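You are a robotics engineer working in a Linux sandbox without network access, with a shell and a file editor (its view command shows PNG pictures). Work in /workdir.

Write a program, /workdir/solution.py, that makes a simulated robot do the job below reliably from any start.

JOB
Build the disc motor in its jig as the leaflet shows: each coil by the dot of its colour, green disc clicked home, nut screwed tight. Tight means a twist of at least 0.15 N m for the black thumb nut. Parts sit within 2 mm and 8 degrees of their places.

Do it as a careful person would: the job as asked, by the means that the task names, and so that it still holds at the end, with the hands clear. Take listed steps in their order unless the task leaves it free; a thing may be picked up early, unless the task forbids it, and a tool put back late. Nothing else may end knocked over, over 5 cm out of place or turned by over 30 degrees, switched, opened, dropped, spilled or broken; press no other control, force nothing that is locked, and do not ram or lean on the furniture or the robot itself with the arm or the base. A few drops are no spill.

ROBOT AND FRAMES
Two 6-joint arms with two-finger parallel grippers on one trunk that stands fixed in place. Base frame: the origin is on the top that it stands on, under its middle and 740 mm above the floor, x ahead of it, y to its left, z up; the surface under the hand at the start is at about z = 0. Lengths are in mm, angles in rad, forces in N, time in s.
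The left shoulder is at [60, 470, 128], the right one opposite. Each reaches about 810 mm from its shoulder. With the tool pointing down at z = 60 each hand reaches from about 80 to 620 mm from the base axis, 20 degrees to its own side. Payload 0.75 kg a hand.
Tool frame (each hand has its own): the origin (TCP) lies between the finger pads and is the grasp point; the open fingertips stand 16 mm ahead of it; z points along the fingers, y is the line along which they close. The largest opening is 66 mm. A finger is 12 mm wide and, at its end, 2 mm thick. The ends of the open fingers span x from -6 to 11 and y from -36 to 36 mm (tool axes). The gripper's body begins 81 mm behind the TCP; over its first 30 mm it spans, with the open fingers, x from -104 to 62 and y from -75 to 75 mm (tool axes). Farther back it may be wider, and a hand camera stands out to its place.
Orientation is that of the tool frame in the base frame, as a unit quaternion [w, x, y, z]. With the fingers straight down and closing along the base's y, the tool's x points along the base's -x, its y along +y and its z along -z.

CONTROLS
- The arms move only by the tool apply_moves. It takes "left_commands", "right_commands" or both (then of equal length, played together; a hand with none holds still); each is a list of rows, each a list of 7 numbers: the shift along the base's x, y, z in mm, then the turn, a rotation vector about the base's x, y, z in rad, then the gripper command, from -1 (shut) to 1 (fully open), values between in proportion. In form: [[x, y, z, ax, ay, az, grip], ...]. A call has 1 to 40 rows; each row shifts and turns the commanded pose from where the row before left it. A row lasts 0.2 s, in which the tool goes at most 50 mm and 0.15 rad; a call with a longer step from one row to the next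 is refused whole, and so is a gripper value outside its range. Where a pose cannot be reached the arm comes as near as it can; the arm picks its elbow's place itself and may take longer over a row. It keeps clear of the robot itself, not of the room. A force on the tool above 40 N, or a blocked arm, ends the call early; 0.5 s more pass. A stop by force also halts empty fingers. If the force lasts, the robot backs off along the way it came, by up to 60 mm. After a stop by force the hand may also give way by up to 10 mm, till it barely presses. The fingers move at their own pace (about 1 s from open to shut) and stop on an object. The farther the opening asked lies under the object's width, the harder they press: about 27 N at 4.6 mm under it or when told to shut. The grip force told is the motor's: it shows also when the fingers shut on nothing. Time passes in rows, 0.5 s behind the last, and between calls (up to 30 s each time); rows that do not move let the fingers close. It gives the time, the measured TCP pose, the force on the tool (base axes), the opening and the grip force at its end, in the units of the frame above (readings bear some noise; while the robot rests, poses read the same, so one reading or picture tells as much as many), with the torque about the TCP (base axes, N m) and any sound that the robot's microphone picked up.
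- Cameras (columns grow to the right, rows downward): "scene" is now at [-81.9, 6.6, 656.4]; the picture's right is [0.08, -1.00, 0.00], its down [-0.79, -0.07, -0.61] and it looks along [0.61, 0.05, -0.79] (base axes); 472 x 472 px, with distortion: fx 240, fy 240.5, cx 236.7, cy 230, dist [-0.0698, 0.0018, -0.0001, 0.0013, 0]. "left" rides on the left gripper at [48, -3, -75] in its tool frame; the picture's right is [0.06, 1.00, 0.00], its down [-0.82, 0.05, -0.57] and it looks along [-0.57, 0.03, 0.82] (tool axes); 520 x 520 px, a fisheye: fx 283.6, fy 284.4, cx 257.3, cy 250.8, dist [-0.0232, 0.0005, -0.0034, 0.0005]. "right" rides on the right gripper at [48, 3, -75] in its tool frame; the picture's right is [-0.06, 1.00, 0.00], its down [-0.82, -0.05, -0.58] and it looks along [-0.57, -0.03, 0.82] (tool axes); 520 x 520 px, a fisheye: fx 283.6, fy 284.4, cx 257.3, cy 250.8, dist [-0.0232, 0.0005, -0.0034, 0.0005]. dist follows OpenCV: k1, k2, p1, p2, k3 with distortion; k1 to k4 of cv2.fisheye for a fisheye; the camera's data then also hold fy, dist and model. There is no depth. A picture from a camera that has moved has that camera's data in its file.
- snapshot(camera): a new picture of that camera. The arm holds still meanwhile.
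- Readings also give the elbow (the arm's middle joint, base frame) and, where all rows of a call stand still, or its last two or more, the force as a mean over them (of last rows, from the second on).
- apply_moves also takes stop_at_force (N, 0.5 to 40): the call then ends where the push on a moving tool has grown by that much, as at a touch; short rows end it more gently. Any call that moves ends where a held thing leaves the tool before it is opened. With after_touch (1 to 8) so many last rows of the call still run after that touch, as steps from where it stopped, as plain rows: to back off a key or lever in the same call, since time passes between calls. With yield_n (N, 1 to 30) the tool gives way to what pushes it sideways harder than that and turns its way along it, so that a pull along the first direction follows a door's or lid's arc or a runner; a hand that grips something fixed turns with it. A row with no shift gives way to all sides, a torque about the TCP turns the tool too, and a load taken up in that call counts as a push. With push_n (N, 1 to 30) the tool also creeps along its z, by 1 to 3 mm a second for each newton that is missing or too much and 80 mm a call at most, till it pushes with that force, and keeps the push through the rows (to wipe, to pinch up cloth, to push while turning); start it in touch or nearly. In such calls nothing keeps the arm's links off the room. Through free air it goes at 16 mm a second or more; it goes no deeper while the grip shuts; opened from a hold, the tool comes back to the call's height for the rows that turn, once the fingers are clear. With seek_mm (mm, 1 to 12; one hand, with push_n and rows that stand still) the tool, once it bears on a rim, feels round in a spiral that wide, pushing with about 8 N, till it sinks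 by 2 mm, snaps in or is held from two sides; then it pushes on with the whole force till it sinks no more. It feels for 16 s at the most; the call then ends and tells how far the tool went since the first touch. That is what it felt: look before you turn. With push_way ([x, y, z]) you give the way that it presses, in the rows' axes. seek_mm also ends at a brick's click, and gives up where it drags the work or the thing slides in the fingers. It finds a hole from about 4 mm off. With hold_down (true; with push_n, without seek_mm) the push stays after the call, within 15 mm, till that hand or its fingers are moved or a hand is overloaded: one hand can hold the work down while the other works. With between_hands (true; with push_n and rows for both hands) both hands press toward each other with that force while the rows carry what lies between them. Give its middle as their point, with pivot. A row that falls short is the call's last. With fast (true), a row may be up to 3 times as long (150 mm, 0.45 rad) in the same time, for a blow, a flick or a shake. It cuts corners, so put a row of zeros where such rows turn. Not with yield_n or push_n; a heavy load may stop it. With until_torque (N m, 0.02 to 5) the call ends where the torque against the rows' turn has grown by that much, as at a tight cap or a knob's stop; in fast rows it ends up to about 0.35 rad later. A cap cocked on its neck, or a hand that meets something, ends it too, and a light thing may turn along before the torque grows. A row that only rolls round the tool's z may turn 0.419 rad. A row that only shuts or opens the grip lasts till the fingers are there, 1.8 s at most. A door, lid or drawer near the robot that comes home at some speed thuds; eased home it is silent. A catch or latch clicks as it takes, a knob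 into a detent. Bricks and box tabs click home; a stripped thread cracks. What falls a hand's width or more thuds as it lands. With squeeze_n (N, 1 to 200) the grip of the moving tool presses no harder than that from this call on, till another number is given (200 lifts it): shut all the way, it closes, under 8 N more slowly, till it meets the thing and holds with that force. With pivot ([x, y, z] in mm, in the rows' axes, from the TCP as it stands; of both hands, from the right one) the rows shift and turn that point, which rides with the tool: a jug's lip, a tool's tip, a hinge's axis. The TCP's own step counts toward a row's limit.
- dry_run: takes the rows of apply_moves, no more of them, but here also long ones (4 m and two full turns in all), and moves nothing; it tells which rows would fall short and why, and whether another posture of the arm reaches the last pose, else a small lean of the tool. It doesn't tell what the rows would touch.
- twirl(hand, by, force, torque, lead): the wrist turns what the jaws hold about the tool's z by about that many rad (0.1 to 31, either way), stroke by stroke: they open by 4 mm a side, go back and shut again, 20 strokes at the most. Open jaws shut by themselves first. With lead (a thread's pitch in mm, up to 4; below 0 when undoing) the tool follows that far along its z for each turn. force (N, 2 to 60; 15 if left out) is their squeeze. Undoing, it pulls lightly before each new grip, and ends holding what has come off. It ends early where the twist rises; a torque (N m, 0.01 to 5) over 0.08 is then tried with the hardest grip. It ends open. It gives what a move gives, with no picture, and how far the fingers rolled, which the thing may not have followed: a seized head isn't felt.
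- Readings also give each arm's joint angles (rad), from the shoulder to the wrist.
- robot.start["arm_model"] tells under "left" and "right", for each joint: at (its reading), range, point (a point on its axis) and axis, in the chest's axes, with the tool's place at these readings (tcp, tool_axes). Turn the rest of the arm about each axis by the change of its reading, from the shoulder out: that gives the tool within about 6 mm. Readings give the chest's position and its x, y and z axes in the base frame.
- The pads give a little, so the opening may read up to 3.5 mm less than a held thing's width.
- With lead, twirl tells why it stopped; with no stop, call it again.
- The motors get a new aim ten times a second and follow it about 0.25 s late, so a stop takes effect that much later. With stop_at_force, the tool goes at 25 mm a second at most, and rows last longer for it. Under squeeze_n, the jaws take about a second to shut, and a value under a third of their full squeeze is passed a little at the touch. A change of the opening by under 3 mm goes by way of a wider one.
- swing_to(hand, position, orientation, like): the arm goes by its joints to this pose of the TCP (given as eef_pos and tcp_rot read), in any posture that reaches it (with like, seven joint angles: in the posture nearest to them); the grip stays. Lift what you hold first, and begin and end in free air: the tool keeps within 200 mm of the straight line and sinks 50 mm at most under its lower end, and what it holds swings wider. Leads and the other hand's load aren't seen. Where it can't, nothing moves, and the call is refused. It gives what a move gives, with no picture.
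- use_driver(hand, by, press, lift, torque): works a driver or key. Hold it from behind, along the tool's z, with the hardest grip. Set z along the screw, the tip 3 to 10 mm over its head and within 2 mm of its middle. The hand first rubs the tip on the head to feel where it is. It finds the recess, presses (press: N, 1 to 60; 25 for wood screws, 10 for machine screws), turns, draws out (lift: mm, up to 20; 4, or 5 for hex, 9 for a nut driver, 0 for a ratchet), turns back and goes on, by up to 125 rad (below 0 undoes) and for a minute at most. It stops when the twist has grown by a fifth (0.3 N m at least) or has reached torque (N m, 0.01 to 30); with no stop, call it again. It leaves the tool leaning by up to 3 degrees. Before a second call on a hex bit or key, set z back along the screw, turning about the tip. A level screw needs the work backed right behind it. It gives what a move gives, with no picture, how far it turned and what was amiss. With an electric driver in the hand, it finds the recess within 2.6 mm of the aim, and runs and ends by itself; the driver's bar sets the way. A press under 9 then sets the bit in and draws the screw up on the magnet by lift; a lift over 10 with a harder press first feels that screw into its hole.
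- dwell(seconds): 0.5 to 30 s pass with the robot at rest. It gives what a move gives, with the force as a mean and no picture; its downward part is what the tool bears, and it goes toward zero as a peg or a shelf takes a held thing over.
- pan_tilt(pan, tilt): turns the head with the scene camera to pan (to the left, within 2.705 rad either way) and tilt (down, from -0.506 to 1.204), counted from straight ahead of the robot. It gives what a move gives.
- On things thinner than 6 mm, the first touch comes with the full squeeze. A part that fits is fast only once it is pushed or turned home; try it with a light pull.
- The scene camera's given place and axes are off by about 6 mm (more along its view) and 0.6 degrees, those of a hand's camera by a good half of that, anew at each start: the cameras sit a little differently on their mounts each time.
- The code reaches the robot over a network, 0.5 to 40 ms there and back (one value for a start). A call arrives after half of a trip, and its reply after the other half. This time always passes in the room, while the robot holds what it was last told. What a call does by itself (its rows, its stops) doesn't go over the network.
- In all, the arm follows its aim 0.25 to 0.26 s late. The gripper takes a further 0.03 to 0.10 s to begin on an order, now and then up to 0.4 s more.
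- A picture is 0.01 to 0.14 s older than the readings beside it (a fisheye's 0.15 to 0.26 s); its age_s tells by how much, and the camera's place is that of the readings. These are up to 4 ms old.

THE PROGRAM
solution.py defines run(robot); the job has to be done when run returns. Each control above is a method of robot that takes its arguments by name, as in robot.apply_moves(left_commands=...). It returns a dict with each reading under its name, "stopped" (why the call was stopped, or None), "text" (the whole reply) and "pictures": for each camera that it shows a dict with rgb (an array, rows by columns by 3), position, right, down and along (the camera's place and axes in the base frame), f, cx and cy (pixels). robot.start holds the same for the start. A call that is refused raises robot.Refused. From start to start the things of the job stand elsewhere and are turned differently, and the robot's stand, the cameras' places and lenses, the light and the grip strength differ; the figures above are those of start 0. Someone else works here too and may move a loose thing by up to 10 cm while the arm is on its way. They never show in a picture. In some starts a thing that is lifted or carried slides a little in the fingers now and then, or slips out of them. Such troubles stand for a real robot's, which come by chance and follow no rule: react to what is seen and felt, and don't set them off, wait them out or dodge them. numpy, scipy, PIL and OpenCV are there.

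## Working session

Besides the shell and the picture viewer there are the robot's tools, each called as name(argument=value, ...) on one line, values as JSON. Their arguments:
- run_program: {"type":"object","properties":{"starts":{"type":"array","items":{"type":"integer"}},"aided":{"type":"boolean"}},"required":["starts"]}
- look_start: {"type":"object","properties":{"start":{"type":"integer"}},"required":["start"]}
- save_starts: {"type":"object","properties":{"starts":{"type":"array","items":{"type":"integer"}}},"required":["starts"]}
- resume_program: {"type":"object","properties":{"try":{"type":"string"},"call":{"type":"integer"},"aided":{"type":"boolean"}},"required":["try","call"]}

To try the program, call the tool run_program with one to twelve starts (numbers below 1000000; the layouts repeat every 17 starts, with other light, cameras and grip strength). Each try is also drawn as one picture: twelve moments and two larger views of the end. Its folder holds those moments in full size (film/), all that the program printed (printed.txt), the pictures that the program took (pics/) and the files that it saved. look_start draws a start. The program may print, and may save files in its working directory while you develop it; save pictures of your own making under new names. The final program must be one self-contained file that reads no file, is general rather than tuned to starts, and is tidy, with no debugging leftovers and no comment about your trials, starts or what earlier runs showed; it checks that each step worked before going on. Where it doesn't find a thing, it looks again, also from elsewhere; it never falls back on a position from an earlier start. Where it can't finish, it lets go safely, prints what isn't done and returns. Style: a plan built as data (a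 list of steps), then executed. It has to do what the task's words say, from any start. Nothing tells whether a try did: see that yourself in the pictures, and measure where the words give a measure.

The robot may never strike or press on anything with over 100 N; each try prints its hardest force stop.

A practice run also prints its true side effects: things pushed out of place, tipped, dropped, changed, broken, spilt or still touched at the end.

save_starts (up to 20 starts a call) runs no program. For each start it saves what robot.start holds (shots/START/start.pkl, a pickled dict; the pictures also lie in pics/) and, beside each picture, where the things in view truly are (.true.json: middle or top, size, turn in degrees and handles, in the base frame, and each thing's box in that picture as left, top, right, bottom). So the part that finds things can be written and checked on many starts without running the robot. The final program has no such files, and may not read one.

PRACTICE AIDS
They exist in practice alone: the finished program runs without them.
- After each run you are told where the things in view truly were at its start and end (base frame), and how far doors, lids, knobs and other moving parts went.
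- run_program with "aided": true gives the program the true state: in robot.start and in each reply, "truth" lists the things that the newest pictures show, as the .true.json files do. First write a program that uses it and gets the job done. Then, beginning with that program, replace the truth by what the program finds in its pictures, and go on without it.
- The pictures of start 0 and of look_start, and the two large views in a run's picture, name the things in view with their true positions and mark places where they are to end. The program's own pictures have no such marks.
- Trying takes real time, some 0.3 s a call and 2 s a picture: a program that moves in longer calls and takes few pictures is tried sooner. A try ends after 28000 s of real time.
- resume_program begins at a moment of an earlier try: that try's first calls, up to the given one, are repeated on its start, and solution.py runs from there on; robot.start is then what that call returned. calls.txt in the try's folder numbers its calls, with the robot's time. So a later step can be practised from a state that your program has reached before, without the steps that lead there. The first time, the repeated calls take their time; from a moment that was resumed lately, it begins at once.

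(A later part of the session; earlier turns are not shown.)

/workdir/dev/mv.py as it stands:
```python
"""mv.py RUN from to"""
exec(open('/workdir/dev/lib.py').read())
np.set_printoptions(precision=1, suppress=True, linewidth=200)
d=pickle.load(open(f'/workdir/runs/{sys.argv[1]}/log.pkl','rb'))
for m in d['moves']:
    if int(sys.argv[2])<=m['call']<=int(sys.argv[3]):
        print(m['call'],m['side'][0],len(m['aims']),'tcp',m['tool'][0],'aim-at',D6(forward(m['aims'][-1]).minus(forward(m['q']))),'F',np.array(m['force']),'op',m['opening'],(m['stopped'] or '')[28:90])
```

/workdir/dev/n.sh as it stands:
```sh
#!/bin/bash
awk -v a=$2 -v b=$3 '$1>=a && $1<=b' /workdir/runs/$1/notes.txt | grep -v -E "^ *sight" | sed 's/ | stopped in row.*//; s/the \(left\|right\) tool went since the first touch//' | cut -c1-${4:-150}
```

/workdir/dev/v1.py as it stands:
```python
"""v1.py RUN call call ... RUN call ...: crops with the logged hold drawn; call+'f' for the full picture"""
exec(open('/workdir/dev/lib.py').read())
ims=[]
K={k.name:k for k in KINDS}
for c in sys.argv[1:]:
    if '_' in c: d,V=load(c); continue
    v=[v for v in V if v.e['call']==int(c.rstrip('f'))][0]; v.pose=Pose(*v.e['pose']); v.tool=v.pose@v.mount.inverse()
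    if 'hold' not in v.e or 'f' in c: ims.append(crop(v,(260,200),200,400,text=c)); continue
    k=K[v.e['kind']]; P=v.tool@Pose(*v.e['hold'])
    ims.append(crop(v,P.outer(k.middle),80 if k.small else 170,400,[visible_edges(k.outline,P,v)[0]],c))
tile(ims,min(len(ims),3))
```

View /workdir/pics/m1.png

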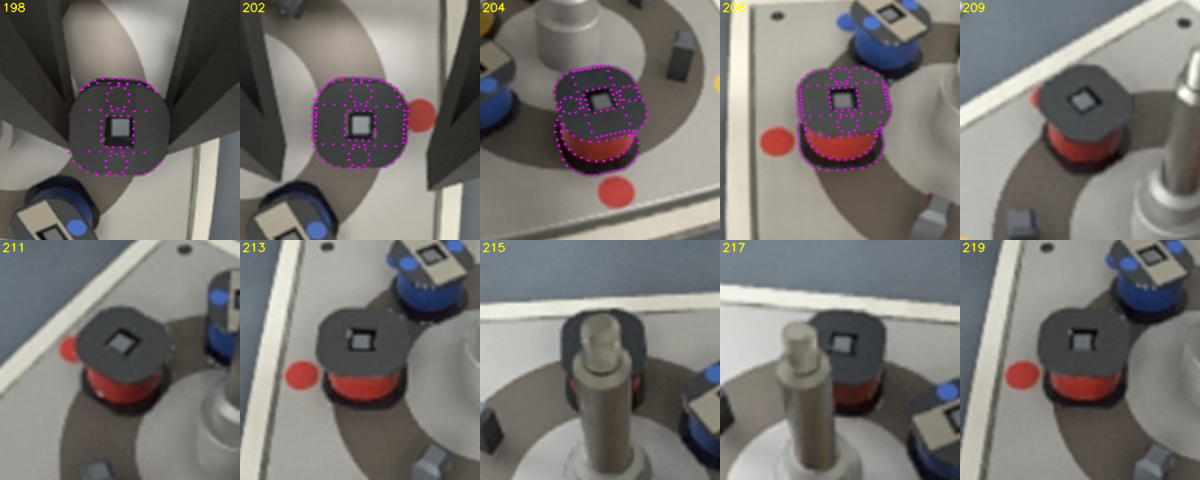

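```bash
cd /workdir && cat src/50_motion.py src/70_plan.py; cat dev/log.py
```

```text
# ---------------------------------------------------------------- moving an arm

SIDES = {"left": 1, "right": -1}
SHOULDER = np.array([60.0, 470.0, 128.0])
TRUNK = np.array([(0, 0, 55, 155), (-70, 0, 45, 700)], float)
MOUNTS = {"left": Pose((48, -3, -74.7), turn(np.array([-28.09, -26.44, 83.63]) * DEG)),
          "right": Pose((48, 3, -74.7), turn(np.array([-26.89, -28.52, 90.22]) * DEG))}
FINGERTIPS = Pose((PAD_X, 0, TIP))
STROKE_END = 2.5


class Arm:
    """One arm with its hand camera.

    Friction makes each joint trail its aim by about PLAY, so the aim is kept that far ahead in
    the way the joint is going.  A joint that is set moving stops within about SLIP of its goal.
    """
    PLAY = np.array([5, 13, 8.5, 2.3, 2.3, 5]) / 1000
    SLIP = np.array([1.5, 3, 4, 0, 0, 0]) / 1000
    STIFFNESS = np.array([100, 230, 250, 70, 100, 30]) * 1000.0
    SAG = np.array([0, 1.5, 3.3, 0, 0, 0]) / 1000

    def __init__(self, robot, side, base):
        self.robot, self.side, self.sign = robot, side, SIDES[side]
        self.shoulder = SHOULDER * [1, self.sign, 1]
        self.calibration = Calibration(base @ Pose(self.shoulder))
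        self.mount = MOUNTS[side]
        self.heard_snap = False
        self.read(robot.start)
        self.aim, self.grip = self.q, FULL_OPENING

    def read(self, reply):
        """Takes in a reply; the joint angles and the tool's pose refine each other."""
        q = np.delete(reply[self.side + "_joint angles"], 2) * [-self.sign, 1, 1, -self.sign, 1, -self.sign]
        told = Pose(reply[self.side + "_eef_pos"] - self.shoulder,
                    Rotation.from_quat(np.roll(reply[self.side + "_tcp_rot"], -1)).as_matrix())
        weights = np.array(3 * [0.006] + 3 * [0.6])
        slopes = jacobian(q) * weights[:, None]
        self.q = q + np.linalg.solve(slopes.T @ slopes + np.eye(6), slopes.T @ (weights * told.minus(forward(q))))
        self.opening = reply[self.side + "_opening"]
        self.heard_snap |= "snap" in str(reply.get("heard"))
        self.reply = reply

    @property
    def tool(self):
        return self.calibration.tool(self.q)

    @property
    def root(self):
        return self.calibration.shoulder.p

    @property
    def bears(self):
        return self.reply[self.side + "_wrist_force"][2] > 8

    @property
    def twist(self):
        """The torque against a forward roll of the wrist (N m)."""
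        return -forward(self.q).axis @ self.reply[self.side + "_moment"]

    def joints(self, tool):
        return self.calibration.joints(tool)

    def clears_trunk(self, q):
        if abs(q[0]) < 1:
            return True
        _, points, tool = chain(q)
        return (column_distance(self.shoulder + np.linspace(points[2], points[3], 8), TRUNK).min() > FOREARM_RADIUS
                and column_distance(self.shoulder + tool.outer(GRIPPER_BODY), TRUNK).min() > 0)

    def picture(self):
        view = View(self.robot.snapshot(camera=self.side)["pictures"][self.side])
        view.pose = self.tool @ self.mount
        mask_gripper(view, self.mount, self.opening)
        return view

    def order(self, control, **arguments):
        try:
            self.read(control(**arguments))
        except self.robot.Refused as refusal:
            raise Setback(f"the robot refused a move ({refusal})") from refusal

    def send(self, aims, **options):
        """Plays one row for each of these joint aims; tells whether they all ran."""
        poses = [forward(aim - self.SAG * weight_torques(aim)) for aim in [self.aim, *aims]]
        rows = [[*map(float, b.minus(a)), 2 * self.grip / FULL_OPENING - 1] for a, b in zip(poses, poses[1:])]
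        for first in range(0, len(rows), 40):
            self.order(self.robot.apply_moves, **{self.side + "_commands": rows[first:first + 40]}, **options)
            if self.reply["stopped"] or "out of reach" in self.reply["text"] or "push_n" in options:
                self.aim = self.q
                return False
        self.aim = aims[-1]
        return True

    def rest(self, rows=2):
        self.send(rows * [self.aim])

    def set_grip(self, opening, **options):
        self.grip = float(np.clip(opening, 0, FULL_OPENING))
        self.send(2 * [self.aim], **options)

    def is_snagged(self):
        """Whether something hangs on the fingers: it then moves in the picture when only they should."""
        before = self.picture()
        self.set_grip(20)
        after = self.picture()
        self.set_grip(FULL_OPENING)
        was, now = (cv2.blur(opponent(view.rgb)[..., 1:], (7, 7)) for view in (before, after))
        change = now - np.clip(now, cv2.erode(was, np.ones((11, 11))), cv2.dilate(was, np.ones((11, 11))))
        beyond = ndimage.binary_erosion(before.open * after.open, iterations=25)
        return np.sum(norm(change[beyond]) > 0.15) > 300

    def follow(self, waypoints, pace=30, rest=0, free=True):
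        """Leads the joints through the waypoints, at up to `pace` mm a row.

        In free air, where the arm comes to rest also tells where its aim truly lies.
        """
        aims, q, lead, run = [], self.q, self.aim - self.q, np.zeros(6)
        for goal in waypoints:
            step = goal - q
            rows = norm((jacobian(q + step / 2) @ step).reshape(2, 3)) / [pace, 0.1]
            way = np.sign(step) * (np.abs(step) > 0.12 * self.PLAY)
            lead = np.where(way, way * np.maximum(way * lead, self.PLAY), lead)
            run = np.where(run * lead > 0, run, 0) + step
            aims += list(np.linspace(q, goal, int(rows.max()) + 2)[1:] + lead)
            q = goal
        if not self.send(self.within_row_limits(aims) + rest * aims[-1:]):
            raise Setback(f"the {self.side} arm was stopped on its way")
        if free:
            lag = self.aim - self.q
            lag += 0.6 * (np.abs(run) > 0.025) * (np.sign(run) * self.PLAY - lag)
            self.aim = self.q + np.clip(lag, -self.PLAY - 0.008, self.PLAY + 0.008)

    def within_row_limits(self, aims):
        done, pending = [self.aim], aims[::-1]
        while pending:
            step = forward(pending[-1]).minus(forward(done[-1]))
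            if norm(step[:3]) < 49 and norm(step[3:]) < 0.148:
                done.append(pending.pop())
            else:
                pending.append((done[-1] + pending[-1]) / 2)
        return done[1:]

    def straight(self, tool, **options):
        """Moves the tool along a straight line."""
        start = self.tool
        step = tool.minus(start)
        shares = np.linspace(0, 1, int(norm(step[:3]) / 15) + 2)[1:]
        path = [self.joints(start.nudged(share * step)) for share in shares]
        self.follow(np.clip(path, JOINT_LOW, JOINT_HIGH), **options)

    def rise(self, height):
        self.straight(self.tool.raised(height), pace=10, rest=2)

    def slopes(self, hold):
        """How `hold`, a frame on the tool, moves with the joints."""
        return np.kron(np.eye(2), self.tool.R @ forward(self.q).R.T) @ jacobian(self.q, hold.p)

    def correction(self, hold, goal, tolerance):
        """The joint step that best brings `hold` to the goal.

        The large joints stay where friction holds them unless moving them gains more than their slip costs.
        """
        error = goal.minus(self.tool @ hold) / tolerance
        slopes = self.slopes(hold) / np.c_[tolerance]
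        choices = []
        for large in np.ndindex(2, 2, 2):
            used = slopes * [*large, 1, 1, 1]
            step = np.linalg.lstsq(used, error, rcond=None)[0]
            choices.append((np.sum((error - used @ step) ** 2) + np.sum((used * self.SLIP) ** 2), step))
        return min(choices, key=lambda choice: choice[0])[1]

    def settle(self, hold, goal, tolerance, rounds=8):
        """Corrects in free air till `hold` is near enough to the goal; each round asks a little less."""
        for count in range(rounds):
            if self.bears or np.all(np.abs(goal.minus(self.tool @ hold)) < tolerance * (1 + 0.15 * count)):
                return
            self.follow([self.q + 0.8 * self.correction(hold, goal, tolerance)], pace=8)

    def sink(self, hold, depth):
        """Lowers `hold` from the shoulder, so that it pushes straight down on whatever it meets."""
        step = np.linalg.lstsq(self.slopes(hold)[:3] * [0, 1, 0, 1, 1, 0], -depth * UP, rcond=None)[0]
        self.follow([self.q + step], pace=3, free=False)

    def press(self, hold, force):
        """Bears down with about this force (N) on what `hold` rests on; no force leaves the arm slack."""
        aim = self.q - force * self.slopes(hold)[2] / self.STIFFNESS
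        self.send(self.within_row_limits(list(np.linspace(self.aim, aim, 4)[1:])))

    def seek(self, reach):
        """Feels round in a spiral, bearing down, till what is held sinks in."""
        self.send(2 * [self.aim], push_n=6, seek_mm=reach, push_way=[0, 0, -1])

    def roll(self, angle, pace, **options):
        """Turns the wrist alone, at up to `pace` rad a row; tells whether it went all the way."""
        steps = np.linspace(0, angle, int(abs(angle) / pace) + 2)[1:]
        return self.send([self.aim + np.r_[np.zeros(5), step] for step in steps], **options)

    def wind(self, torque):
        """One stroke of the wrist, which goes in small steps up to this twist where it meets resistance.

        Returns the greatest twist that was withstood.
        """
        twist = 0.0
        while self.q[5] < STROKE_END - 0.3 and not self.roll(STROKE_END - self.q[5], 0.14, until_torque=0.1):
            for _ in range(8):
                self.roll(0.05, 0.05)
                self.rest(3)
                self.note('wind', self.q[5], self.twist, self.tool.outer(TIP * UP))
                twist = max(twist, self.twist)
                if twist > torque or self.q[5] > JOINT_HIGH[5] - 0.1:
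                    return twist
            if twist > 0.85 * torque:
                break
        return twist
# ---------------------------------------------------------------- choosing grasps

PEGS = np.array([(x, y) for x in (-70, 0, 70) for y in (120, 180, 245)] + [(-72, -165), (72, -165)], float)
LEANS = np.array([0, 12, 24, 34, -12, -24, -34]) * DEG
TURNING_LEANS = np.array([54, 48, 42, -42]) * DEG
REGRASP_COST = 5.0
TIP_HALF = 4.6
FINGER_GAPS = (7, 4.5, 2.5)
SCANT_GRIPS = [(x, 0, z) for x in (0, -4, 4) for z in (0, -5)]
WANTED_ROOM = np.minimum(2.5 + 0.15 * (TIP - gripper_skin(0)[:, 2]), 14)


@dataclass
class Goal:
    """Where a part is to be let go: its pose, the turns about the upright that are as good, and the way in."""
    pose: Pose
    spins: np.ndarray
    approach: float
    final: bool = False
    square: bool = False


@dataclass
class Move:
    """One carry: the arm, the part's pose in the tool frame, the fingers' opening before, and the target."""
    cost: float
    arm: Arm = None
    hold: Pose = None
    opening: float = 0.0
    target: Pose = None
    final: bool = False
    makeshift: bool = False


def cheapest(moves):
    return min(moves, key=lambda move: move.cost, default=Move(np.inf))


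def grasp(kind, pose, axes, ground):
    """The tool's pose with these axes, its fingers as deep round the part as the ground allows."""
    low, high = kind.grip_levels
    middle = pose.outer((low + high) / 2 * UP)
    across, along = ground.axis @ axes[:, 0], -ground.axis @ axes[:, 2]
    depth = min((ground.inner(middle)[2] - TIP_HALF * abs(across)) / along, (high - low) / 2 + 0.5)
    return Pose(middle + depth * axes[:, 2], axes) @ Pose((0 if kind is NUT else -PAD_X, 0, -TIP))


class Planner:
    """Finds the cheapest next carry on a part's way to its goal; grasps like those that failed cost more."""

    def __init__(self, arms, obstacles, kind, failed_grasps):
        self.arms, self.obstacles, self.kind, self.failed_grasps = arms, obstacles, kind, failed_grasps

    def strain(self, arm, tool, rise):
        """The cost of the arm's postures at this pose and that far above it."""
        cost = 0.0
        for pose in (tool.raised(rise), tool):
            q = arm.calibration.joints(pose, exact=False)
            margin = np.minimum(q - JOINT_LOW, JOINT_HIGH - q)
            if margin.min() < 0.03 or not arm.clears_trunk(q):
                return np.inf
            cost += np.sum(np.maximum(1 - margin / [0.2, 0.2, 0.6, 0.5, 0.3, 0.5], 0) ** 2 * [1, 1, 3, 1, 1, 1])
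        return cost + 0.05 * q[5] ** 2 + 0.2 * q[3] ** 2

    def crowding(self, tool, opening):
        """The cost of the gripper's nearness to other things; the ground under the fingertips is no such thing."""
        points = tool.outer(gripper_skin(opening))
        points[:, 2] += 1.5
        room = self.obstacles.distance(points)
        wanted = np.minimum(WANTED_ROOM, points[:, 2] - points[:, 2].min() + 1.0)
        return 15 * np.maximum(1 - room / wanted, 0).max() ** 2 if room.min() > 0 else np.inf

    def grasps(self, pose, anyhow):
        """Tool poses that take the part as it lies, each with a key that tells how it is then held."""
        kind = self.kind
        directions = evenly(4 if kind.keyed and not anyhow else 24)
        if pose.tilt < 25 * DEG:
            ground = pose @ Pose(kind.grip_levels[0] * UP)
            for direction in directions:
                for lean in np.r_[LEANS, TURNING_LEANS[1:3]]:
                    yield (direction * kind.keyed, lean), grasp(kind, pose, pose.R @ leaning(direction, lean), ground)
            return
        ground = Pose(kind.lowest(pose) * UP)
        if pose.tilt > 155 * DEG:
            directions += heading(pose.R[:, 0])
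        else:
            directions = heading(pose.axis) + evenly(4 if anyhow and abs(pose.axis[2]) < 0.3 else 2)
        for direction in directions:
            for lean in np.r_[LEANS, TURNING_LEANS]:
                key = direction * (kind.keyed or pose.tilt <= 155 * DEG), lean
                yield key, grasp(kind, pose, leaning(direction, lean), ground)

    def picks(self, pose, anyhow=False):
        """For each way of holding the part, the cheapest way to take it so; `anyhow` allows any grip that holds."""
        best = {}
        for (key, full), offset in product(self.grasps(pose, anyhow), SCANT_GRIPS if anyhow else [np.zeros(3)]):
            tool = full @ Pose(offset)
            hold = tool.inverse() @ pose
            width = self.kind.width_in(hold)
            crowding, opening = min((self.crowding(tool, width + 2 * gap) + 0.1 * (7 - gap) ** 2, width + 2 * gap)
                                    for gap in FINGER_GAPS)
            likeness = sum(np.exp(-norm(tool.minus(other) / np.repeat([25, 0.6], 3)) ** 2)
                           for other in self.failed_grasps)
            for arm in self.arms if crowding < np.inf else ():
                cost = crowding + 6 * likeness + 0.6 * self.strain(arm, tool, 35) + 2 * key[1] ** 2 + norm(offset) / 2
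                if cost < best.get((arm, key), Move(np.inf)).cost:
                    best[arm, key] = Move(cost, arm, hold, opening)
        return sorted(best.values(), key=lambda move: move.cost)

    def carries(self, picks, goal, sequel=lambda target: 0.0, limit=np.inf):
        """The cheapest carry to the goal; `sequel` tells what it costs to go on from a target."""
        best = Move(limit)
        for pick in picks:
            slant = np.pi - pick.hold.tilt
            askew = abs(wrap(heading(pick.hold.R[1]), np.pi / 2)) * self.kind.keyed
            if goal.final and (slant > (3 if goal.square else 44) * DEG or askew > 12 * DEG):
                continue
            for spin in goal.spins:
                target = Pose(goal.pose.p, rot_z(spin) @ goal.pose.R)
                tool = target @ pick.hold.inverse()
                cost = pick.cost + 3 * goal.final * slant ** 2
                for more in (lambda: self.strain(pick.arm, tool, goal.approach),
                             lambda: self.crowding(tool, self.kind.width_in(pick.hold) + 5), lambda: sequel(target)):
                    cost += more() if cost < best.cost else 0
                if cost < best.cost:
                    best = Move(cost, pick.arm, pick.hold, pick.opening, target, goal.final)
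        return best if best.arm else Move(np.inf)

    def free_spots(self, near, count=3):
        """Level places with room for the part, well within both arms' reach and away from the trunk."""
        spots = ground_grid(np.arange(-220, 121, 10), np.arange(-250, 251, 10), 0).reshape(-1, 3)
        spots[:, 2] = floor_height(spots)
        columns = self.obstacles.columns
        room = np.min([(norm(spots[:, None, :2] - columns[:, :2]) - columns[:, 2]).min(1),
                       norm(spots[:, None, :2] - PEGS).min(1) - 8, outside_box(spots, JIG_HALF),
                       np.abs(outside_box(spots, BOARD_HALF))], 0) - self.kind.radius
        cost = np.where(room > 8, (np.maximum(30 - room, 0) / 12) ** 2, np.inf) + norm(spots - near) / 250
        cost += sum((np.maximum(norm((spots - arm.root)[:, :2]) - 470, 0) / 70) ** 2 for arm in self.arms)
        from_trunk = spots - self.arms[0].calibration.shoulder.outer(-self.arms[0].shoulder)
        cost += np.where(from_trunk[:, 0] > 150, (np.maximum(240 - norm(from_trunk), 0) / 60) ** 2, np.inf)
        while count and cost.min() < np.inf:
            spot = spots[cost.argmin()]
            cost[norm(spots - spot) < 60] = np.inf
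            count -= 1
            yield spot

    def put_aside(self, held, near):
        return cheapest(self.carries([held], Goal(Pose(spot), evenly(24), 25)) for spot in self.free_spots(near))

    def by_way_of_upright(self, picks, spot, goal, limit):
        known = {}

        def sequel(target):
            key = round(heading(target.R[:, 0]) / DEG) % 180 * self.kind.keyed
            if key not in known:
                known[key] = REGRASP_COST + self.carries(self.picks(target), goal).cost
            return known[key]

        return self.carries(picks, Goal(Pose(spot), evenly(24), 25), sequel, limit)

    def by_way_of_flank(self, pick, spot, limit):
        def sequel(target):
            return 2 * REGRASP_COST + self.carries(self.picks(target), Goal(Pose(spot), evenly(8), 25)).cost

        axes = rot_y(np.pi / 2) @ rot_z(np.pi / 2 - heading(pick.hold.R[1]))
        return self.carries([pick], Goal(Pose(spot + self.kind.radius * UP, axes), evenly(12), 25), sequel, limit)

    def into_the_open(self, pose):
        """A carry that only brings the part, as it lies, to where it has room and falls as it may."""
        picks, lift = self.picks(pose, anyhow=True), pose.p[2] - self.kind.lowest(pose)
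        move = cheapest(self.carries(picks, Goal(Pose(spot + lift * UP, pose.R), evenly(12), 25))
                        for spot in self.free_spots(pose.p))
        move.makeshift = True
        return move

    def next_move(self, pose, goal, held=None):
        """Straight to the goal if that is easy enough; else to a place where the part can be taken anew."""
        picks = [held] if held else self.picks(pose)
        best = self.carries(picks, goal)
        for spot in self.free_spots(pose.p):
            if best.cost > REGRASP_COST + 1:
                best = cheapest([best, self.by_way_of_upright(picks, spot, goal, best.cost)])
        for spot in self.free_spots(pose.p, 2):
            for pick in picks:
                if best.cost > 3 * REGRASP_COST:
                    best = cheapest([best, self.by_way_of_flank(pick, spot, best.cost)])
        return best if best.arm or held else self.into_the_open(pose)
import pickle, traceback
np.set_printoptions(precision=1, suppress=True, linewidth=200)
LOG = []; NOTES = open('notes.txt', 'w')
TAG = ['']
TRUTH = {}
def D6(e): return e * [1, 1, 1, 57.3, 57.3, 57.3]
_picture = Arm.picture
class Tap:
    def __init__(s, robot):
        s._r = robot; s.start = robot.start; s.Refused = robot.Refused; s.n = 0; s.last = None
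    def __getattr__(s, name):
        def call(**k):
            if _time.time() - T0 > CAP: raise TimeoutError('dev cap')
            s.n += 1; s.last = getattr(s._r, name)(**k); return s.last
        return call
def picture(self):
    v = _picture(self); r = self.robot.last
    v.entry = dict(side=self.side, picture=r['pictures'][self.side], q=self.q.copy(), pose=(v.pose.p, v.pose.R), opening=self.opening, tag=TAG[0],
                    mount=(self.mount.p, self.mount.R), truth=r.get('truth'), call=self.robot.n, notes=[])
    LOG.append(v.entry)
    return v
Arm.picture = picture
def save(b):
    for e in LOG:
        e['late'] = e['pose']
        for a in b.arms:
            if a.side == e['side']: P = a.calibration.tool(e['q']) @ a.mount; e['late'] = (P.p, P.R)
    pickle.dump(dict(log=LOG, moves=MOVES, truth=b.robot.start.get('truth'), cal={a.side: a.calibration.values for a in b.arms}), open('log.pkl', 'wb'))
_sight = Bench.sight_stator
def sight(self, arm, view, *a, **k):
    t = arm.tool; n = len(arm.calibration.sightings); _sight(self, arm, view, *a, **k); ok = len(arm.calibration.sightings) > n
    if ok: view.entry['fit'] = (view.pose.p, view.pose.R)
    if VERBOSE: print('  sight', arm.side[0], ok, D6((view.pose @ arm.mount.inverse()).minus(t)), file=NOTES)
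    return ok
Bench.sight_stator = sight
VERBOSE = True; CAP = 3000
MOVES = []
_send = Arm.send
def send(self, aims, **k):
    a0, q0 = self.aim.copy(), self.q.copy(); ok = _send(self, aims, **k); r = self.reply
    MOVES.append(dict(side=self.side, a0=a0, q0=q0, aims=np.array(aims), q=self.q.copy(), k=k, call=self.robot.n, tag=TAG[0], grip=self.grip, opening=self.opening,
                      force=r[self.side + '_wrist_force'], moment=r[self.side + '_moment'], text=r['text'], stopped=r['stopped'], time=r['time'], tool=(self.tool.p, self.tool.R)))
    return ok
Arm.send = send
def note(self, what, *vals, view=None, kind=None, hold=None):
    if view is not None: view.entry.update(kind=kind.name, hold=(hold.p, hold.R))
    if VERBOSE: print(' ', self.robot.n, what, *[D6(v) if np.shape(v) == (6,) else v if isinstance(v, (str, bool, np.bool_)) else np.round(v, 2) for v in vals], file=NOTES, flush=True)
def safe_note(*a, **k):
    with suppress(Exception): note(*a, **k)
Bench.note = Arm.note = safe_note
NAMES = {'red motor coil': COILS['red'], 'yellow motor coil': COILS['yellow'], 'blue motor coil': COILS['blue'], 'steel thrust bearing': BEARING,
         'motor rotor': ROTOR, 'brass collar': COLLAR, 'green contact disc': DISC, 'black thumb nut': NUT}
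def true_parts(truth, S=None):
    if S is None: S = np.array([t for t in truth if t['name'] == 'motor stator'][0]['centre']) * [1, 1, 0]
    return [Part(NAMES[t['name']], Pose((*(t['centre'] - S)[:2], t['foot_top_z'][0]), rot_z(t['yaw'] * DEG))) for t in truth if t['name'] in NAMES], S
def extra(r): return ' | '.join(l for l in r['text'].split('\n') if not l.startswith(('left_', 'right_', 'chest', 'head', 'time', 'left joints', 'right joints')))

import time as _time
T0 = _time.time(); STATES = {}; BENCH = []
def P2(p): return (p.p, p.R)
def dump(b): return dict(arms=[dict(side=a.side, sh=P2(a.calibration.shoulder), v=a.calibration.values, si=list(a.calibration.sightings), mount=P2(a.mount), aim=a.aim, grip=a.grip) for a in b.arms],
    parts=[(p.kind.name, P2(p.pose), p.merit, p.examined, p.mounted) for p in b.parts], aside=b.clutter.aside.astype(np.int16))
_co = Mounting.carry_out
def carry_out(self):
    TAG[0] = self.kind.name; self.bench.note('STEP', self.kind.name, round(_time.time() - T0)); _co(self)
Mounting.carry_out = carry_out
_ca = Mounting.carry
def carry(self, parts):
    STATES[self.bench.robot.n] = dump(self.bench); return _ca(self, parts)
Mounting.carry = carry
_init = Bench.__init__
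def init(self, robot): _init(self, robot); BENCH.append(self)
Bench.__init__ = init
_run = run
def run(robot):
    try: _run(Tap(robot))
    except Exception: print(traceback.format_exc()[-400:])
    save(BENCH[0]); pickle.dump(STATES, open('states.pkl', 'wb')); NOTES.flush()
    print(round(_time.time() - T0), 's;', '; '.join(l.strip().replace('SETBACK ', '')[:32] for l in open('notes.txt') if 'SETBACK' in l), '; seeks', open('notes.txt').read().count('SEEK'))
```

```bash
cd /workdir && grep -v sight runs/032_start48/notes.txt | grep -E "seen|==|SETBACK|STEP|hover" | cut -c1-170 | head -70; cat runs/032_start48/printed.txt | head -20
```

```text
  26 seen green disc [-148.9 -153.5   19.1] 14.28 0.66 False
  28 seen rotor [  16.9 -233.2   32.1] 0.3 0.75 False
  30 seen yellow coil [-117.7   54.7   24.4] 0.03 0.68 False
  35 seen collar [-160.4  191.1    4.2] 0.08 0.9 False
  35 seen yellow coil [-111.2  168.9   24.5] 0.29 0.63 False
  35 seen bearing [ 55.2 293.8   4.3] 0.27 0.69 False
  35 seen nut [ 95.2 246.7  21.4] 0.27 0.51 False
  37 seen red coil [ 84.4 108.   24.4] 0.26 0.67 False
  37 seen red coil [ 13.4 163.   24.5] 0.34 0.67 False
  37 seen blue coil [ -1.6 121.1  24.5] 0.32 0.64 False
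  37 seen nut [ 96.2 249.3  21.3] 0.12 0.54 False
  41 seen blue coil [118.5 182.3  24.4] 0.21 0.67 False
  41 seen nut [ 94.8 248.9  21.4] 0.21 0.58 False
  41 STEP red coil 243
  41 == red coil right 3.93 slant 42.0 True [ 13.4 163.   24.5] [  0. -40.  25.]
  44 hover [-0.2 -0.4  0.1  0.4 -0.   0.2] 0.72
  68 SETBACK it slid in the fingers
  77 seen red coil [  7.  233.   27.2] 86.77 0.49 False
  81 seen red coil [  6.2 233.3  26.9] 88.34 0.56 True
  81 == red coil left 5.0 slant 34.0 True [ 84.4 108.   24.4] [  0. -40.  25.]
  83 hover [ 0.9  1.1  0.6  0.3 -0.3  0.3] 0.77
  106 STEP yellow coil 430
  106 == yellow coil right 0.4 slant 12.0 True [-117.7   54.7   24.4] [ 34.6 -20.   25. ]
  109 hover [-0.5  1.6  0.5  0.3  0.1  0.6] 0.75
  130 STEP blue coil 489
  130 == blue coil right 4.8 slant 12.0 True [ -1.6 121.1  24.5] [34.6 20.  25. ]
  132 hover [ 1.7 -1.   0.1  0.3 -0.2 -0. ] 0.75
  146 == blue coil right 0.76 slant 0.0 True [-179.2   62.2    9.4] [34.6 20.  25. ]
  148 hover [ 0.9 -0.2  0.8  0.2 -0.1  0.7] 0.77
  175 STEP red coil 591
  175 == red coil left 13.35 slant 40.34 True [  6.2 233.3  26.9] [ 0. 40. 25.]
  178 hover [ 1.8 -0.2  0.3 -0.1 -0.4  0.3] 0.46
  206 SETBACK it is not on its seat
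  211 seen red coil [ 0.8 38.9 34.4] 179.81 0.53 False
  215 seen nut [ 1.  45.5 31.3] 179.86 0.46 True
  217 seen red coil [ 1.  39.5 34.4] 179.94 0.5 False
  221 seen red coil [ 0.9 38.8 34.5] 179.46 0.36 True
  245 seen red coil [ 0.9 39.  34.4] 179.86 0.63 False
  251 seen red coil [ 1.1 38.7 34.5] 179.62 0.63 False
  255 seen nut [ 0.5 38.9 36.9] 149.08 0.39 True
Stopped at the red coil: no loose red coil is to be seen.
Not done: red coil, yellow coil, blue coil, green disc, bearing, rotor, collar, nut
1006 s; 68 it slid in the fingers; 206 it is not on its seat ; seeks 2
```

```bash
cd /workdir && cat dev/v2.py; python dev/v2.py 032_start48 70 182 6 233 27 35; cp pics/m1.png pics/m2.png; python dev/v1.py 032_start48 79 81 178 187 189 198; dev/n.sh 032_start48 44 81; dev/n.sh 032_start48 130 150
```

```text
"""v2.py RUN from to x y z [half]: crops about a point of all pictures in a range"""
exec(open('/workdir/dev/lib.py').read())
d,V=load(sys.argv[1]); a,b,*p=map(float,sys.argv[2:]); half=p[3] if len(p)>3 else 40; p=np.array(p[:3]); ims=[]; K={k.name:k for k in KINDS}
for v in V:
    if a<=v.e['call']<=b and v.shows(p):
        v.pose=Pose(*v.e['pose']); pts=[]
        if 'hold' in v.e: k=K[v.e['kind']]; pts=[visible_edges(k.outline,v.pose@v.mount.inverse()@Pose(*v.e['hold']),v)[0]]
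        ims.append(crop(v,p,half*284/norm(p-v.pose.p),240,pts,str(v.e['call'])))
tile(ims[:10],min(5,len(ims)))
  44 hover [-0.2 -0.4  0.1  0.4 -0.   0.2] 0.72
  50 at part [ 1.9  2.2  1.7  1.3  0.9 -1.2]
  53 held [ 0.2 -1.1 -0.9  0.  -0.2  1. ] 0.66 24.9
  55 held [ 0.2 -0.   0.3  0.  -0.2  0.2] 0.62 24.9
  61 settled [ 0.  -0.2 24.8 -0.   0.2  0.5]
  61    at [ 0.  -0.2 24.8 -0.   0.2  0.5]
  62    at [ 0.5  0.4 14.  -1.3  0.3  1.5]
  63    at [ 0.6  1.2 11.9  0.  -0.9  0.2]
  65 held [-5.6 -0.4 -0.5 -0.6 11.6  1.8] 0.7 24.9
  65    at [ 4.3  0.7 16.   1.6 10.7 -0.5]
  68 held [ 0.4  0.5 -0.6  0.   0.  -1.5] 0.71 25.1
  68 SETBACK it slid in the fingers
  70 held [ 0.2  0.1 -0.3 -0.   0.1  0.2] 0.68 25.1
  77 seen red coil [  7.  233.   27.2] 86.77 0.49 False
  81 seen red coil [  6.2 233.3  26.9] 88.34 0.56 True
  81 == red coil left 5.0 slant 34.0 True [ 84.4 108.   24.4] [  0. -40.  25.]
  130 check [-0.2  0.2  0.6  0.2  0.4  0.1] 0.8
  130 STEP blue coil 489
  130 == blue coil right 4.8 slant 12.0 True [ -1.6 121.1  24.5] [34.6 20.  25. ]
  132 hover [ 1.7 -1.   0.1  0.3 -0.2 -0. ] 0.75
  135 at part [ 0.1 -0.8  0.2 -0.4  0.2  0. ]
  138 held [-0.6 -0.3  0.7  0.5  6.6  0.1] 0.84 22.9
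  140 held [ 0.   0.1 -0.1 -0.  -0.3  0.2] 0.85 22.9
  143 down [0.8 2.2 1.1 0.2 0.1 0.4]
  146 == blue coil right 0.76 slant 0.0 True [-179.2   62.2    9.4] [34.6 20.  25. ]
  148 hover [ 0.9 -0.2  0.8  0.2 -0.1  0.7] 0.77
```

View /workdir/pics/m2.png

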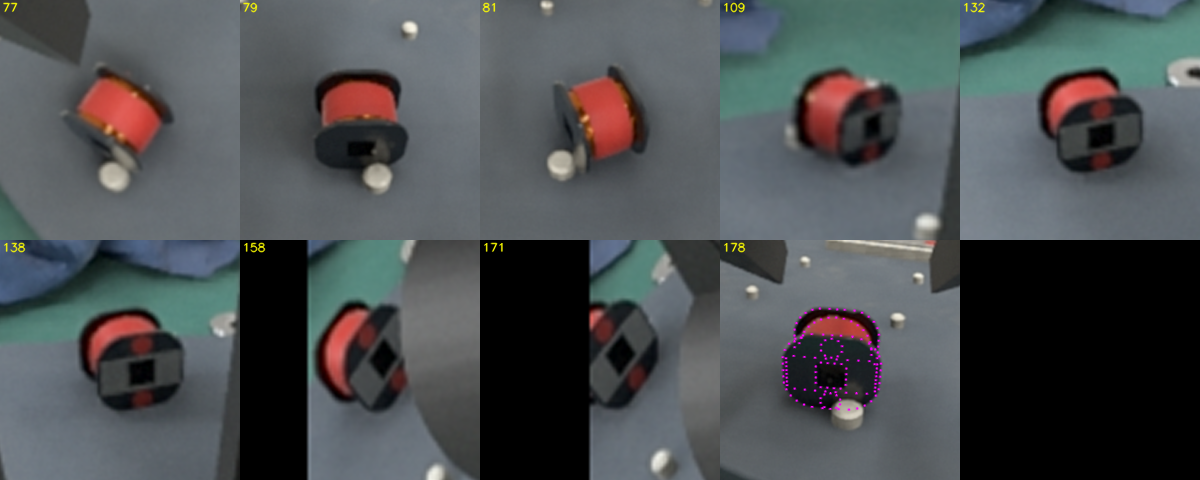

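View /workdir/pics/m1.png

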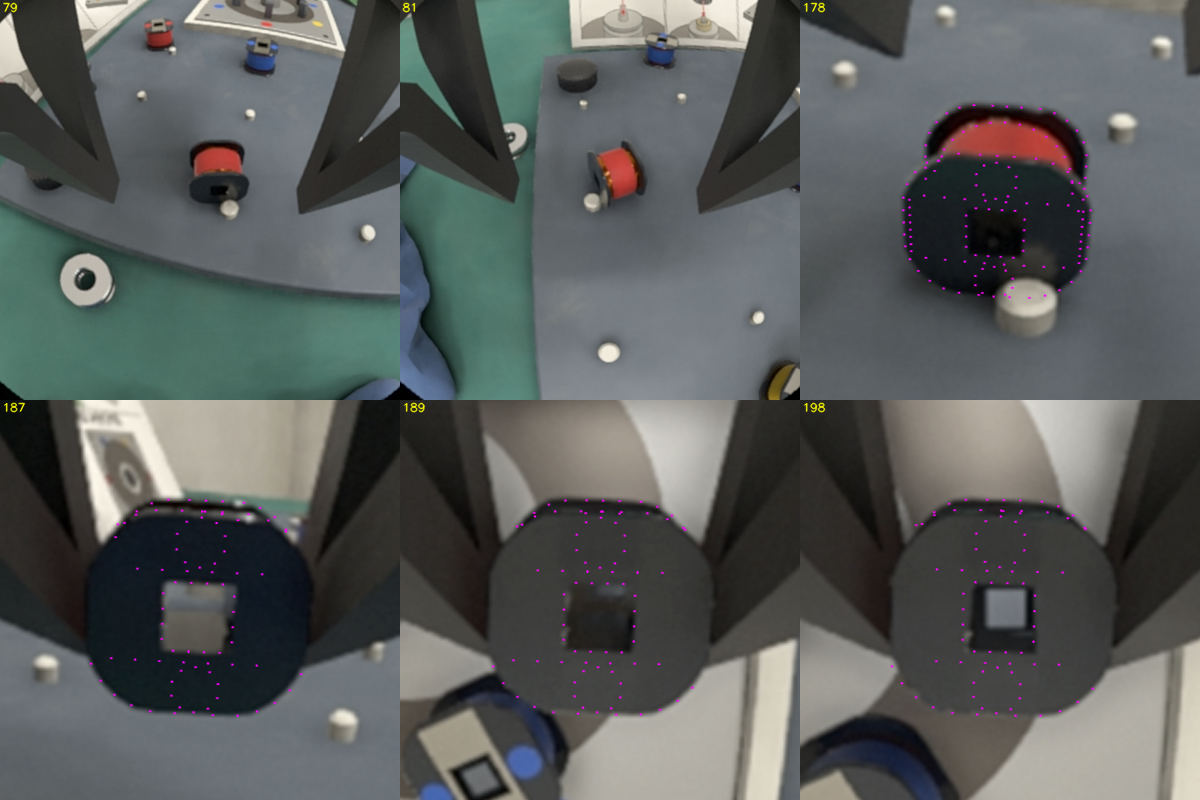

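```bash
cd /workdir && python dev/mv.py 032_start48 60 78; cat src/10_view.py
```

```text
60 r 1 tcp [ -0.  -38.7  67.5] aim-at [ 1.  -3.4  1.5 -0.3 -0.5 -0. ] F [ 1.   5.4 -1.8] op 24.9 
61 r 1 tcp [  0.3 -40.4  68. ] aim-at [ 0.7 -3.1  1.1  0.  -0.3 -0.3] F [ 0.6  2.4 -0.4] op 24.9 
62 r 5 tcp [  0.8 -39.4  57.2] aim-at [-0.5 -4.3 -9.8 -0.9  0.5 -0.4] F [-1.4 -1.9  3.8] op 24.9 
63 r 2 tcp [  0.5 -39.   55.1] aim-at [ -3.7  -3.4 -16.6  -1.    1.3  -0.1] F [-4.8 -4.5 12.5] op 24.9 
64 r 3 tcp [  0.5 -39.1  55. ] aim-at [-2.5 -2.5 -8.  -0.6  0.8 -0.3] F [ 0.1 -1.2  4. ] op 24.9 
66 r 4 tcp [  1.1 -38.6  69.6] aim-at [-0.2  2.1  5.   0.6 -0.2  0.1] F [ 0.2 -0.4 -3.4] op 24.9 
67 r 6 tcp [ -4.5 -38.7  68.4] aim-at [-4.8 -2.1 -8.3 -0.8  0.3  0.4] F [0.1 1.2 1.1] op 25.1 
69 r 6 tcp [ -5.5 -37.3  90.4] aim-at [-0.4  2.8  6.1  0.5 -0.3  0.3] F [ 0.8 -0.7 -2.5] op 25.1 
71 r 28 tcp [  2.7 159.8  47.9] aim-at [ 0.9 -4.9 -9.7 -0.7  0.8 -1.2] F [-0.1 -0.1 -0.3] op 0.0 d): the held thing left the tool; the commanded pose is now th
72 r 3 tcp [  2.7 159.7  47.9] aim-at [ 0.   0.1  0.   0.   0.1 -0.1] F [ 0.2  0.5 -0.3] op 0.0 
73 r 2 tcp [  1.7 159.3  47.1] aim-at [ 0.9  0.5  0.8  0.3 -0.1 -0.3] F [-1.4 -1.3 -0.5] op 7.9 
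74 r 8 tcp [  2.8 158.6  77.3] aim-at [-0.1  2.9 13.2  1.5 -0.8  0.5] F [-0.7  0.4 -2.9] op 7.9 
75 r 22 tcp [ -62.7 -364.4  269.1] aim-at [ -2.9  -4.7 -10.4  -0.1   1.   -1.1] F [2.8 0.2 2.3] op 7.9 
76 l 15 tcp [-37.4 214.2 114.4] aim-at [ 2.1 -3.5 -0.7 -0.7 -0.1 -0.4] F [-2.1  3.7 -2.2] op 66.0 
78 l 8 tcp [  6.  256.5  61.9] aim-at [-3.3  2.  -4.7  0.6  0.8  0.1] F [ 0.7 -1.   1.7] op 66.0 
# ---------------------------------------------------------------- pictures

def sample(image, pixels):
    """The image's values at sub-pixel places (an array of any shape that ends in 2)."""
    flat = np.asarray(pixels, np.float32).reshape(-1, 2)
    grid = np.zeros((len(flat) // 256 + 1, 256, 2), np.float32)
    grid.reshape(-1, 2)[:len(flat)] = flat
    values = cv2.remap(image, grid, None, cv2.INTER_LINEAR)
    values = values.reshape(-1, *image.shape[2:])[:len(flat)]
    return values.reshape(np.shape(pixels)[:-1] + image.shape[2:])


def opponent(rgb, haze=15):
    """Log brightness, red against green, and yellow against blue; the haze calms dark pixels."""
    r, g, b = np.moveaxis(np.log(np.asarray(rgb, np.float32) + haze), -1, 0)
    return np.stack([(r + g + b) / 3, r - g, (r + g) / 2 - b], -1)


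def ground_grid(xs, ys, z):
    x, y = np.meshgrid(xs, ys, indexing="ij")
    return np.stack([x, y, np.full(x.shape, float(z))], -1)


class View:
    """A picture with its lens and the camera's pose."""

    def __init__(self, picture):
        self.rgb = np.asarray(picture["rgb"], np.float32)
        u, _, v = np.linalg.svd(np.array([picture[k] for k in ("right", "down", "along")]).T)
        self.pose = Pose(picture["position"], u @ v)
        self.focal = np.array([picture["f"], picture.get("fy", picture["f"])])
        self.centre = np.array([picture["cx"], picture["cy"]])
        self.dist = np.array(picture.get("dist", np.zeros(5)), float)
        self.fisheye = picture.get("model") == "fisheye"
        self.open = np.zeros(self.rgb.shape[:2], np.float32)
        self.open[3:-3, 3:-3] = 1
        if self.fisheye:
            rows, cols = np.indices(self.open.shape)
            self.open[np.hypot(cols - self.centre[0], rows - self.centre[1]) > 1.02 * self.focal[0]] = 0

    def lens(self, points):
        """Pixels of points given in the camera's axes."""
        x, y, z = np.moveaxis(points, -1, 0)
        k = self.dist
        if self.fisheye:
            r = np.hypot(x, y) + 1e-9
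            t = np.arctan2(r, z)
            s = t * t
            scale = t * (1 + s * (k[0] + s * (k[1] + s * (k[2] + s * k[3])))) / r
            flat = x * scale, y * scale
        else:
            z = np.maximum(z, 0.5 * np.hypot(x, y))
            x, y = x / z, y / z
            s = x * x + y * y
            scale = 1 + s * (k[0] + s * (k[1] + s * k[4]))
            flat = (x * scale + 2 * k[2] * x * y + k[3] * (s + 2 * x * x),
                    y * scale + 2 * k[3] * x * y + k[2] * (s + 2 * y * y))
        return np.stack(flat, -1) * self.focal + self.centre

    def project(self, points):
        return self.lens(self.pose.inner(points))

    def shows(self, points):
        return sample(self.open, self.project(points)) > 0.99

    def colours(self, points):
        return sample(self.rgb, self.project(points))

    def motion(self, points):
        """How the points' pixels move for a millimetre along each axis."""
        return (self.project(points + 0.01 * np.eye(3)[:, None]) - self.project(points)) / 0.01

    def across(self, points, tangents):
        """Pixels of edge points, and the unit normals of their edges in the picture."""
        pixels = self.project(points)
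        along = unit(self.project(points + 0.05 * tangents) - pixels)
        return pixels, along[..., ::-1] * [1, -1]

    @cached_property
    def smooth(self):
        return cv2.GaussianBlur(self.rgb, (0, 0), 0.6)

    @cached_property
    def edge_field(self):
        """For each pixel the cosine and sine of twice its gradient's angle, scaled by the edge's clarity."""
        image = cv2.GaussianBlur(self.rgb, (0, 0), 1.0)
        x, y = (cv2.Sobel(image, -1, *order) / 8 for order in ((1, 0), (0, 1)))
        xx, yy, xy = (x * x).mean(-1), (y * y).mean(-1), (x * y).mean(-1)
        return np.dstack([xx - yy, 2 * xy]) / (xx + yy + (1.5 + 0.04 * image.mean(-1)) ** 2)[..., None]

    def nearest_edges(self, pixels, normals, reach):
        """How far along each normal the likeliest edge lies (pixels), and how clear it is (0 to 1)."""
        steps = np.arange(-np.ceil(reach) - 1.5, np.ceil(reach) + 1.6, 0.5)
        profile = sample(self.smooth, pixels[:, None] + steps[:, None] * normals[:, None])
        change = profile[:, 3:] - profile[:, :-3]
        grey = change.mean(-1)
        strength = np.hypot(grey, 1.5 * norm(change - grey[..., None]))
        places = (steps[3:] + steps[:-3])[1:-1] / 2
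        before, middle, after = strength[:, :-2], strength[:, 1:-1], strength[:, 2:]
        floor = 2 + 0.03 * profile.mean((1, 2))
        clear = middle ** 2 / (middle ** 2 + floor[:, None] ** 2)
        merit = (middle >= before) * (middle > after) * clear * middle ** 0.25 * np.exp(-0.5 * (places / reach) ** 2)
        best = np.arange(len(pixels)), merit.argmax(1)
        bend = np.minimum(before[best] + after[best] - 2 * middle[best], -1e-6)
        offset = places[best[1]] + np.clip(0.25 * (before[best] - after[best]) / bend, -0.25, 0.25)
        return offset, clear[best] * (merit[best] > 0)


# ---------------------------------------------------------------- outlines and their fitting

def circle(radius, z, count, centre=(0, 0)):
    """Edge samples, one to a row: the point, then the tangent."""
    a = (np.arange(count) + 0.5) * 2 * np.pi / count
    c, s = np.cos(a), np.sin(a)
    return np.c_[centre[0] + radius * c, centre[1] + radius * s, np.full(count, z), -s, c, np.zeros(count)]


def line(start, end, count):
    start, end = np.array(start, float), np.array(end, float)
    share = (np.arange(count)[:, None] + 0.75) / (count + 0.5)
    return np.c_[start + share * (end - start), np.tile(unit(end - start), (count, 1))]


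def rectangle(half_x, half_y, z, count):
    corners = [(half_x * i, half_y * j, z) for i, j in ((1, 1), (-1, 1), (-1, -1), (1, -1), (1, 1))]
    return np.vstack([line(a, b, count) for a, b in zip(corners, corners[1:])])


def rounded(half_x, half_y, radius, z):
    """A rectangle with round corners."""
    corners = circle(radius, z, 24)
    corners[:, :2] += np.sign(corners[:, :2]) * [half_x - radius, half_y - radius]
    sides = rectangle(half_x, half_y, z, 11)
    return np.vstack([corners, sides[(np.abs(sides[:, :2]) < [half_x - radius, half_y - radius]).any(1)]])


def covered_share(points, eye, cylinders, grow=-0.15):
    """What share of each point's way to the eye lies behind cylinders (radius, bottom, top) about the z axis."""
    way = eye - points
    a = (way[:, :2] ** 2).sum(1) + 1e-9
    b = (points[:, :2] * way[:, :2]).sum(1)
    c = (points[:, :2] ** 2).sum(1)
    rise = np.where(np.abs(way[:, 2]) < 1e-6, 1e-6, way[:, 2])
    share = np.zeros(len(points))
    for radius, bottom, top in cylinders:
        root = np.sqrt(np.maximum(b * b - a * (c - (radius + grow) ** 2), 0))
        t0, t1 = (bottom - grow - points[:, 2]) / rise, (top + grow - points[:, 2]) / rise
        enter = np.maximum(np.maximum((-b - root) / a, np.minimum(t0, t1)), 0)
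        leave = np.minimum(np.minimum((-b + root) / a, np.maximum(t0, t1)), 1)
        share = np.maximum(share, leave * (enter < leave))
    return share


@dataclass
class Outline:
    """Edges of a thing, and the coaxial cylinders that hide them and add flanks of their own."""
    edges: np.ndarray
    cylinders: tuple = ()

    def seen_from(self, eye):
        rows = [self.edges]
        distance = np.hypot(eye[0], eye[1])
        for radius, bottom, top in self.cylinders:
            count = int((top - bottom) * distance / norm(eye) / 1.8)
            if count and distance > 1.05 * radius:
                for side in (1, -1):
                    foot = rot_z(heading(eye) + side * np.arccos(radius / distance))[:, 0] * radius
                    rows.append(line(foot + bottom * UP, foot + top * UP, count))
        rows = np.vstack(rows)
        return rows[covered_share(rows[:, :3], eye, self.cylinders) == 0]


def unhidden(view, points, blockers):
    """Which points the view shows past the fingers, the board's edge and the blockers, each (pose, cylinders)."""
    way = view.pose.p - points
    depth = BOARD_TOP - points[:, 2]
    sunk = (depth > 2) & (outside_box(points, BOARD_HALF) > -3)
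    shown = view.shows(points) & ~(sunk & (outside_box(points + way * np.c_[depth / way[:, 2]], BOARD_HALF) < 1))
    for pose, cylinders in blockers:
        shown &= covered_share(pose.inner(points), pose.inner(view.pose.p), cylinders, 0.7) == 0
    return shown


def visible_edges(outline, pose, view, blockers=()):
    rows = outline.seen_from(pose.inner(view.pose.p))
    points, tangents = pose.outer(rows[:, :3]), rows[:, 3:] @ pose.R.T
    shown = unhidden(view, points, blockers)
    return points[shown], tangents[shown]


def best_shift(outline, pose, view, shifts, blockers=()):
    """The best of these shifts of a pose, by how well the outline then lies along edges: (score, pose)."""
    points, tangents = visible_edges(outline, pose, view, blockers)
    if len(points) < 12:
        return 0.0, pose
    pixels, normals = view.across(points, tangents)
    x, y = normals.T
    field = sample(view.edge_field, pixels + np.tensordot(shifts, view.motion(points), 1))
    scores = np.tensordot(field, np.c_[x * x - y * y, 2 * x * y]) / len(points)
    return float(scores.max()), pose.shifted(shifts[scores.argmax()])


def edge_agreement(outline, pose, view, blockers):
    """How well the outline lies along edges, in the direction in which it does so least."""
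    pixels, normals = view.across(*visible_edges(outline, pose, view, blockers))
    x, y = normals.T
    agreement = (sample(view.edge_field, pixels) * np.c_[x * x - y * y, 2 * x * y]).sum(1)
    weights = (normals @ circle(1, 0, 16)[:8, :2].T) ** 2
    return (agreement @ weights / (weights.sum(0) + 1)).min()


@dataclass
class Fit:
    """A fitted pose, with the pixels of its edge points and how well each lies on an edge (0 to 1)."""
    pose: Pose
    pixels: np.ndarray
    agreement: np.ndarray
    information: np.ndarray

    @property
    def count(self):
        return len(self.pixels)

    @property
    def support(self):
        return self.agreement.sum() / max(self.count, 1)

    @cached_property
    def evidence(self):
        """What speaks for the pose less what speaks against it; points that fall together count as one."""
        crowd = np.exp(-norm(self.pixels[:, None] - self.pixels) ** 2 / 12).sum(1)
        return np.sum((self.agreement - 0.35) / crowd)


def stiffness(spread, axes=np.eye(3)):
    """The weight matrix of a pose known within `spread` (three shifts, three turns) along these axes."""
    both = np.kron(np.eye(2), axes)
    return both @ np.diag(np.array(spread, float) ** -2) @ both.T


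def fit_outline(outline, guess, view, prior, reaches=(4, 3, 2, 1.2, 1.2), blockers=()):
    """Moves the outline onto the picture's edges; `prior` ties it to the guess."""
    pose = guess
    for reach in reaches:
        points, tangents = visible_edges(outline, pose, view, blockers)
        pixels, normals = view.across(points, tangents)
        offsets, clarity = view.nearest_edges(pixels, normals, reach)
        slopes = (view.motion(points) * normals).sum(-1).T
        slopes = np.c_[slopes, np.cross(points - pose.p, slopes)]
        if len(offsets) < 12:
            return Fit(pose, pixels, np.zeros(len(pixels)), np.zeros((6, 6)))
        step, drift = np.zeros(6), pose.minus(guess)
        for width in (reach, 0.6 * reach, 0.4 * reach, 0.3 * reach):
            weights = clarity / (1 + ((offsets - slopes @ step) / width) ** 2) ** 2 / (0.4 * reach) ** 2
            information = slopes.T @ (weights[:, None] * slopes)
            step = np.linalg.solve(information + prior, slopes.T @ (weights * offsets) - prior @ drift)
        pose = pose.nudged(step)
    return Fit(pose, pixels, clarity * np.exp(-0.5 * ((offsets - slopes @ step) / 0.7) ** 2), information)
```

```bash
cd /workdir && sed -i 's/(check) /(check|hover|held) /' dev/g3.py && time python dev/g3.py '032_start4[78]' '032_start5*' '028_start19' '028_start28'
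```

```text
check 1 42 [-28.91 -19.15 -12.43   3.48   8.42  34.77]
hover 1 54 [-30.93 -18.91  -0.57   0.57   3.23  42.07]
hover 0 13 [-3.5  -2.26 -0.97 -0.78 -0.18  0.69]
held 1 155 [-26.56 -10.86  -0.06   0.34   2.71  45.3 ]
held 0 31 [-3.13 -1.97 -1.43 -0.79 -0.75 -0.26]
[1. 1. 1. 1. 1. 1.]
121
real	0m29.526s
user	0m49.203s
sys	0m0.733s
```

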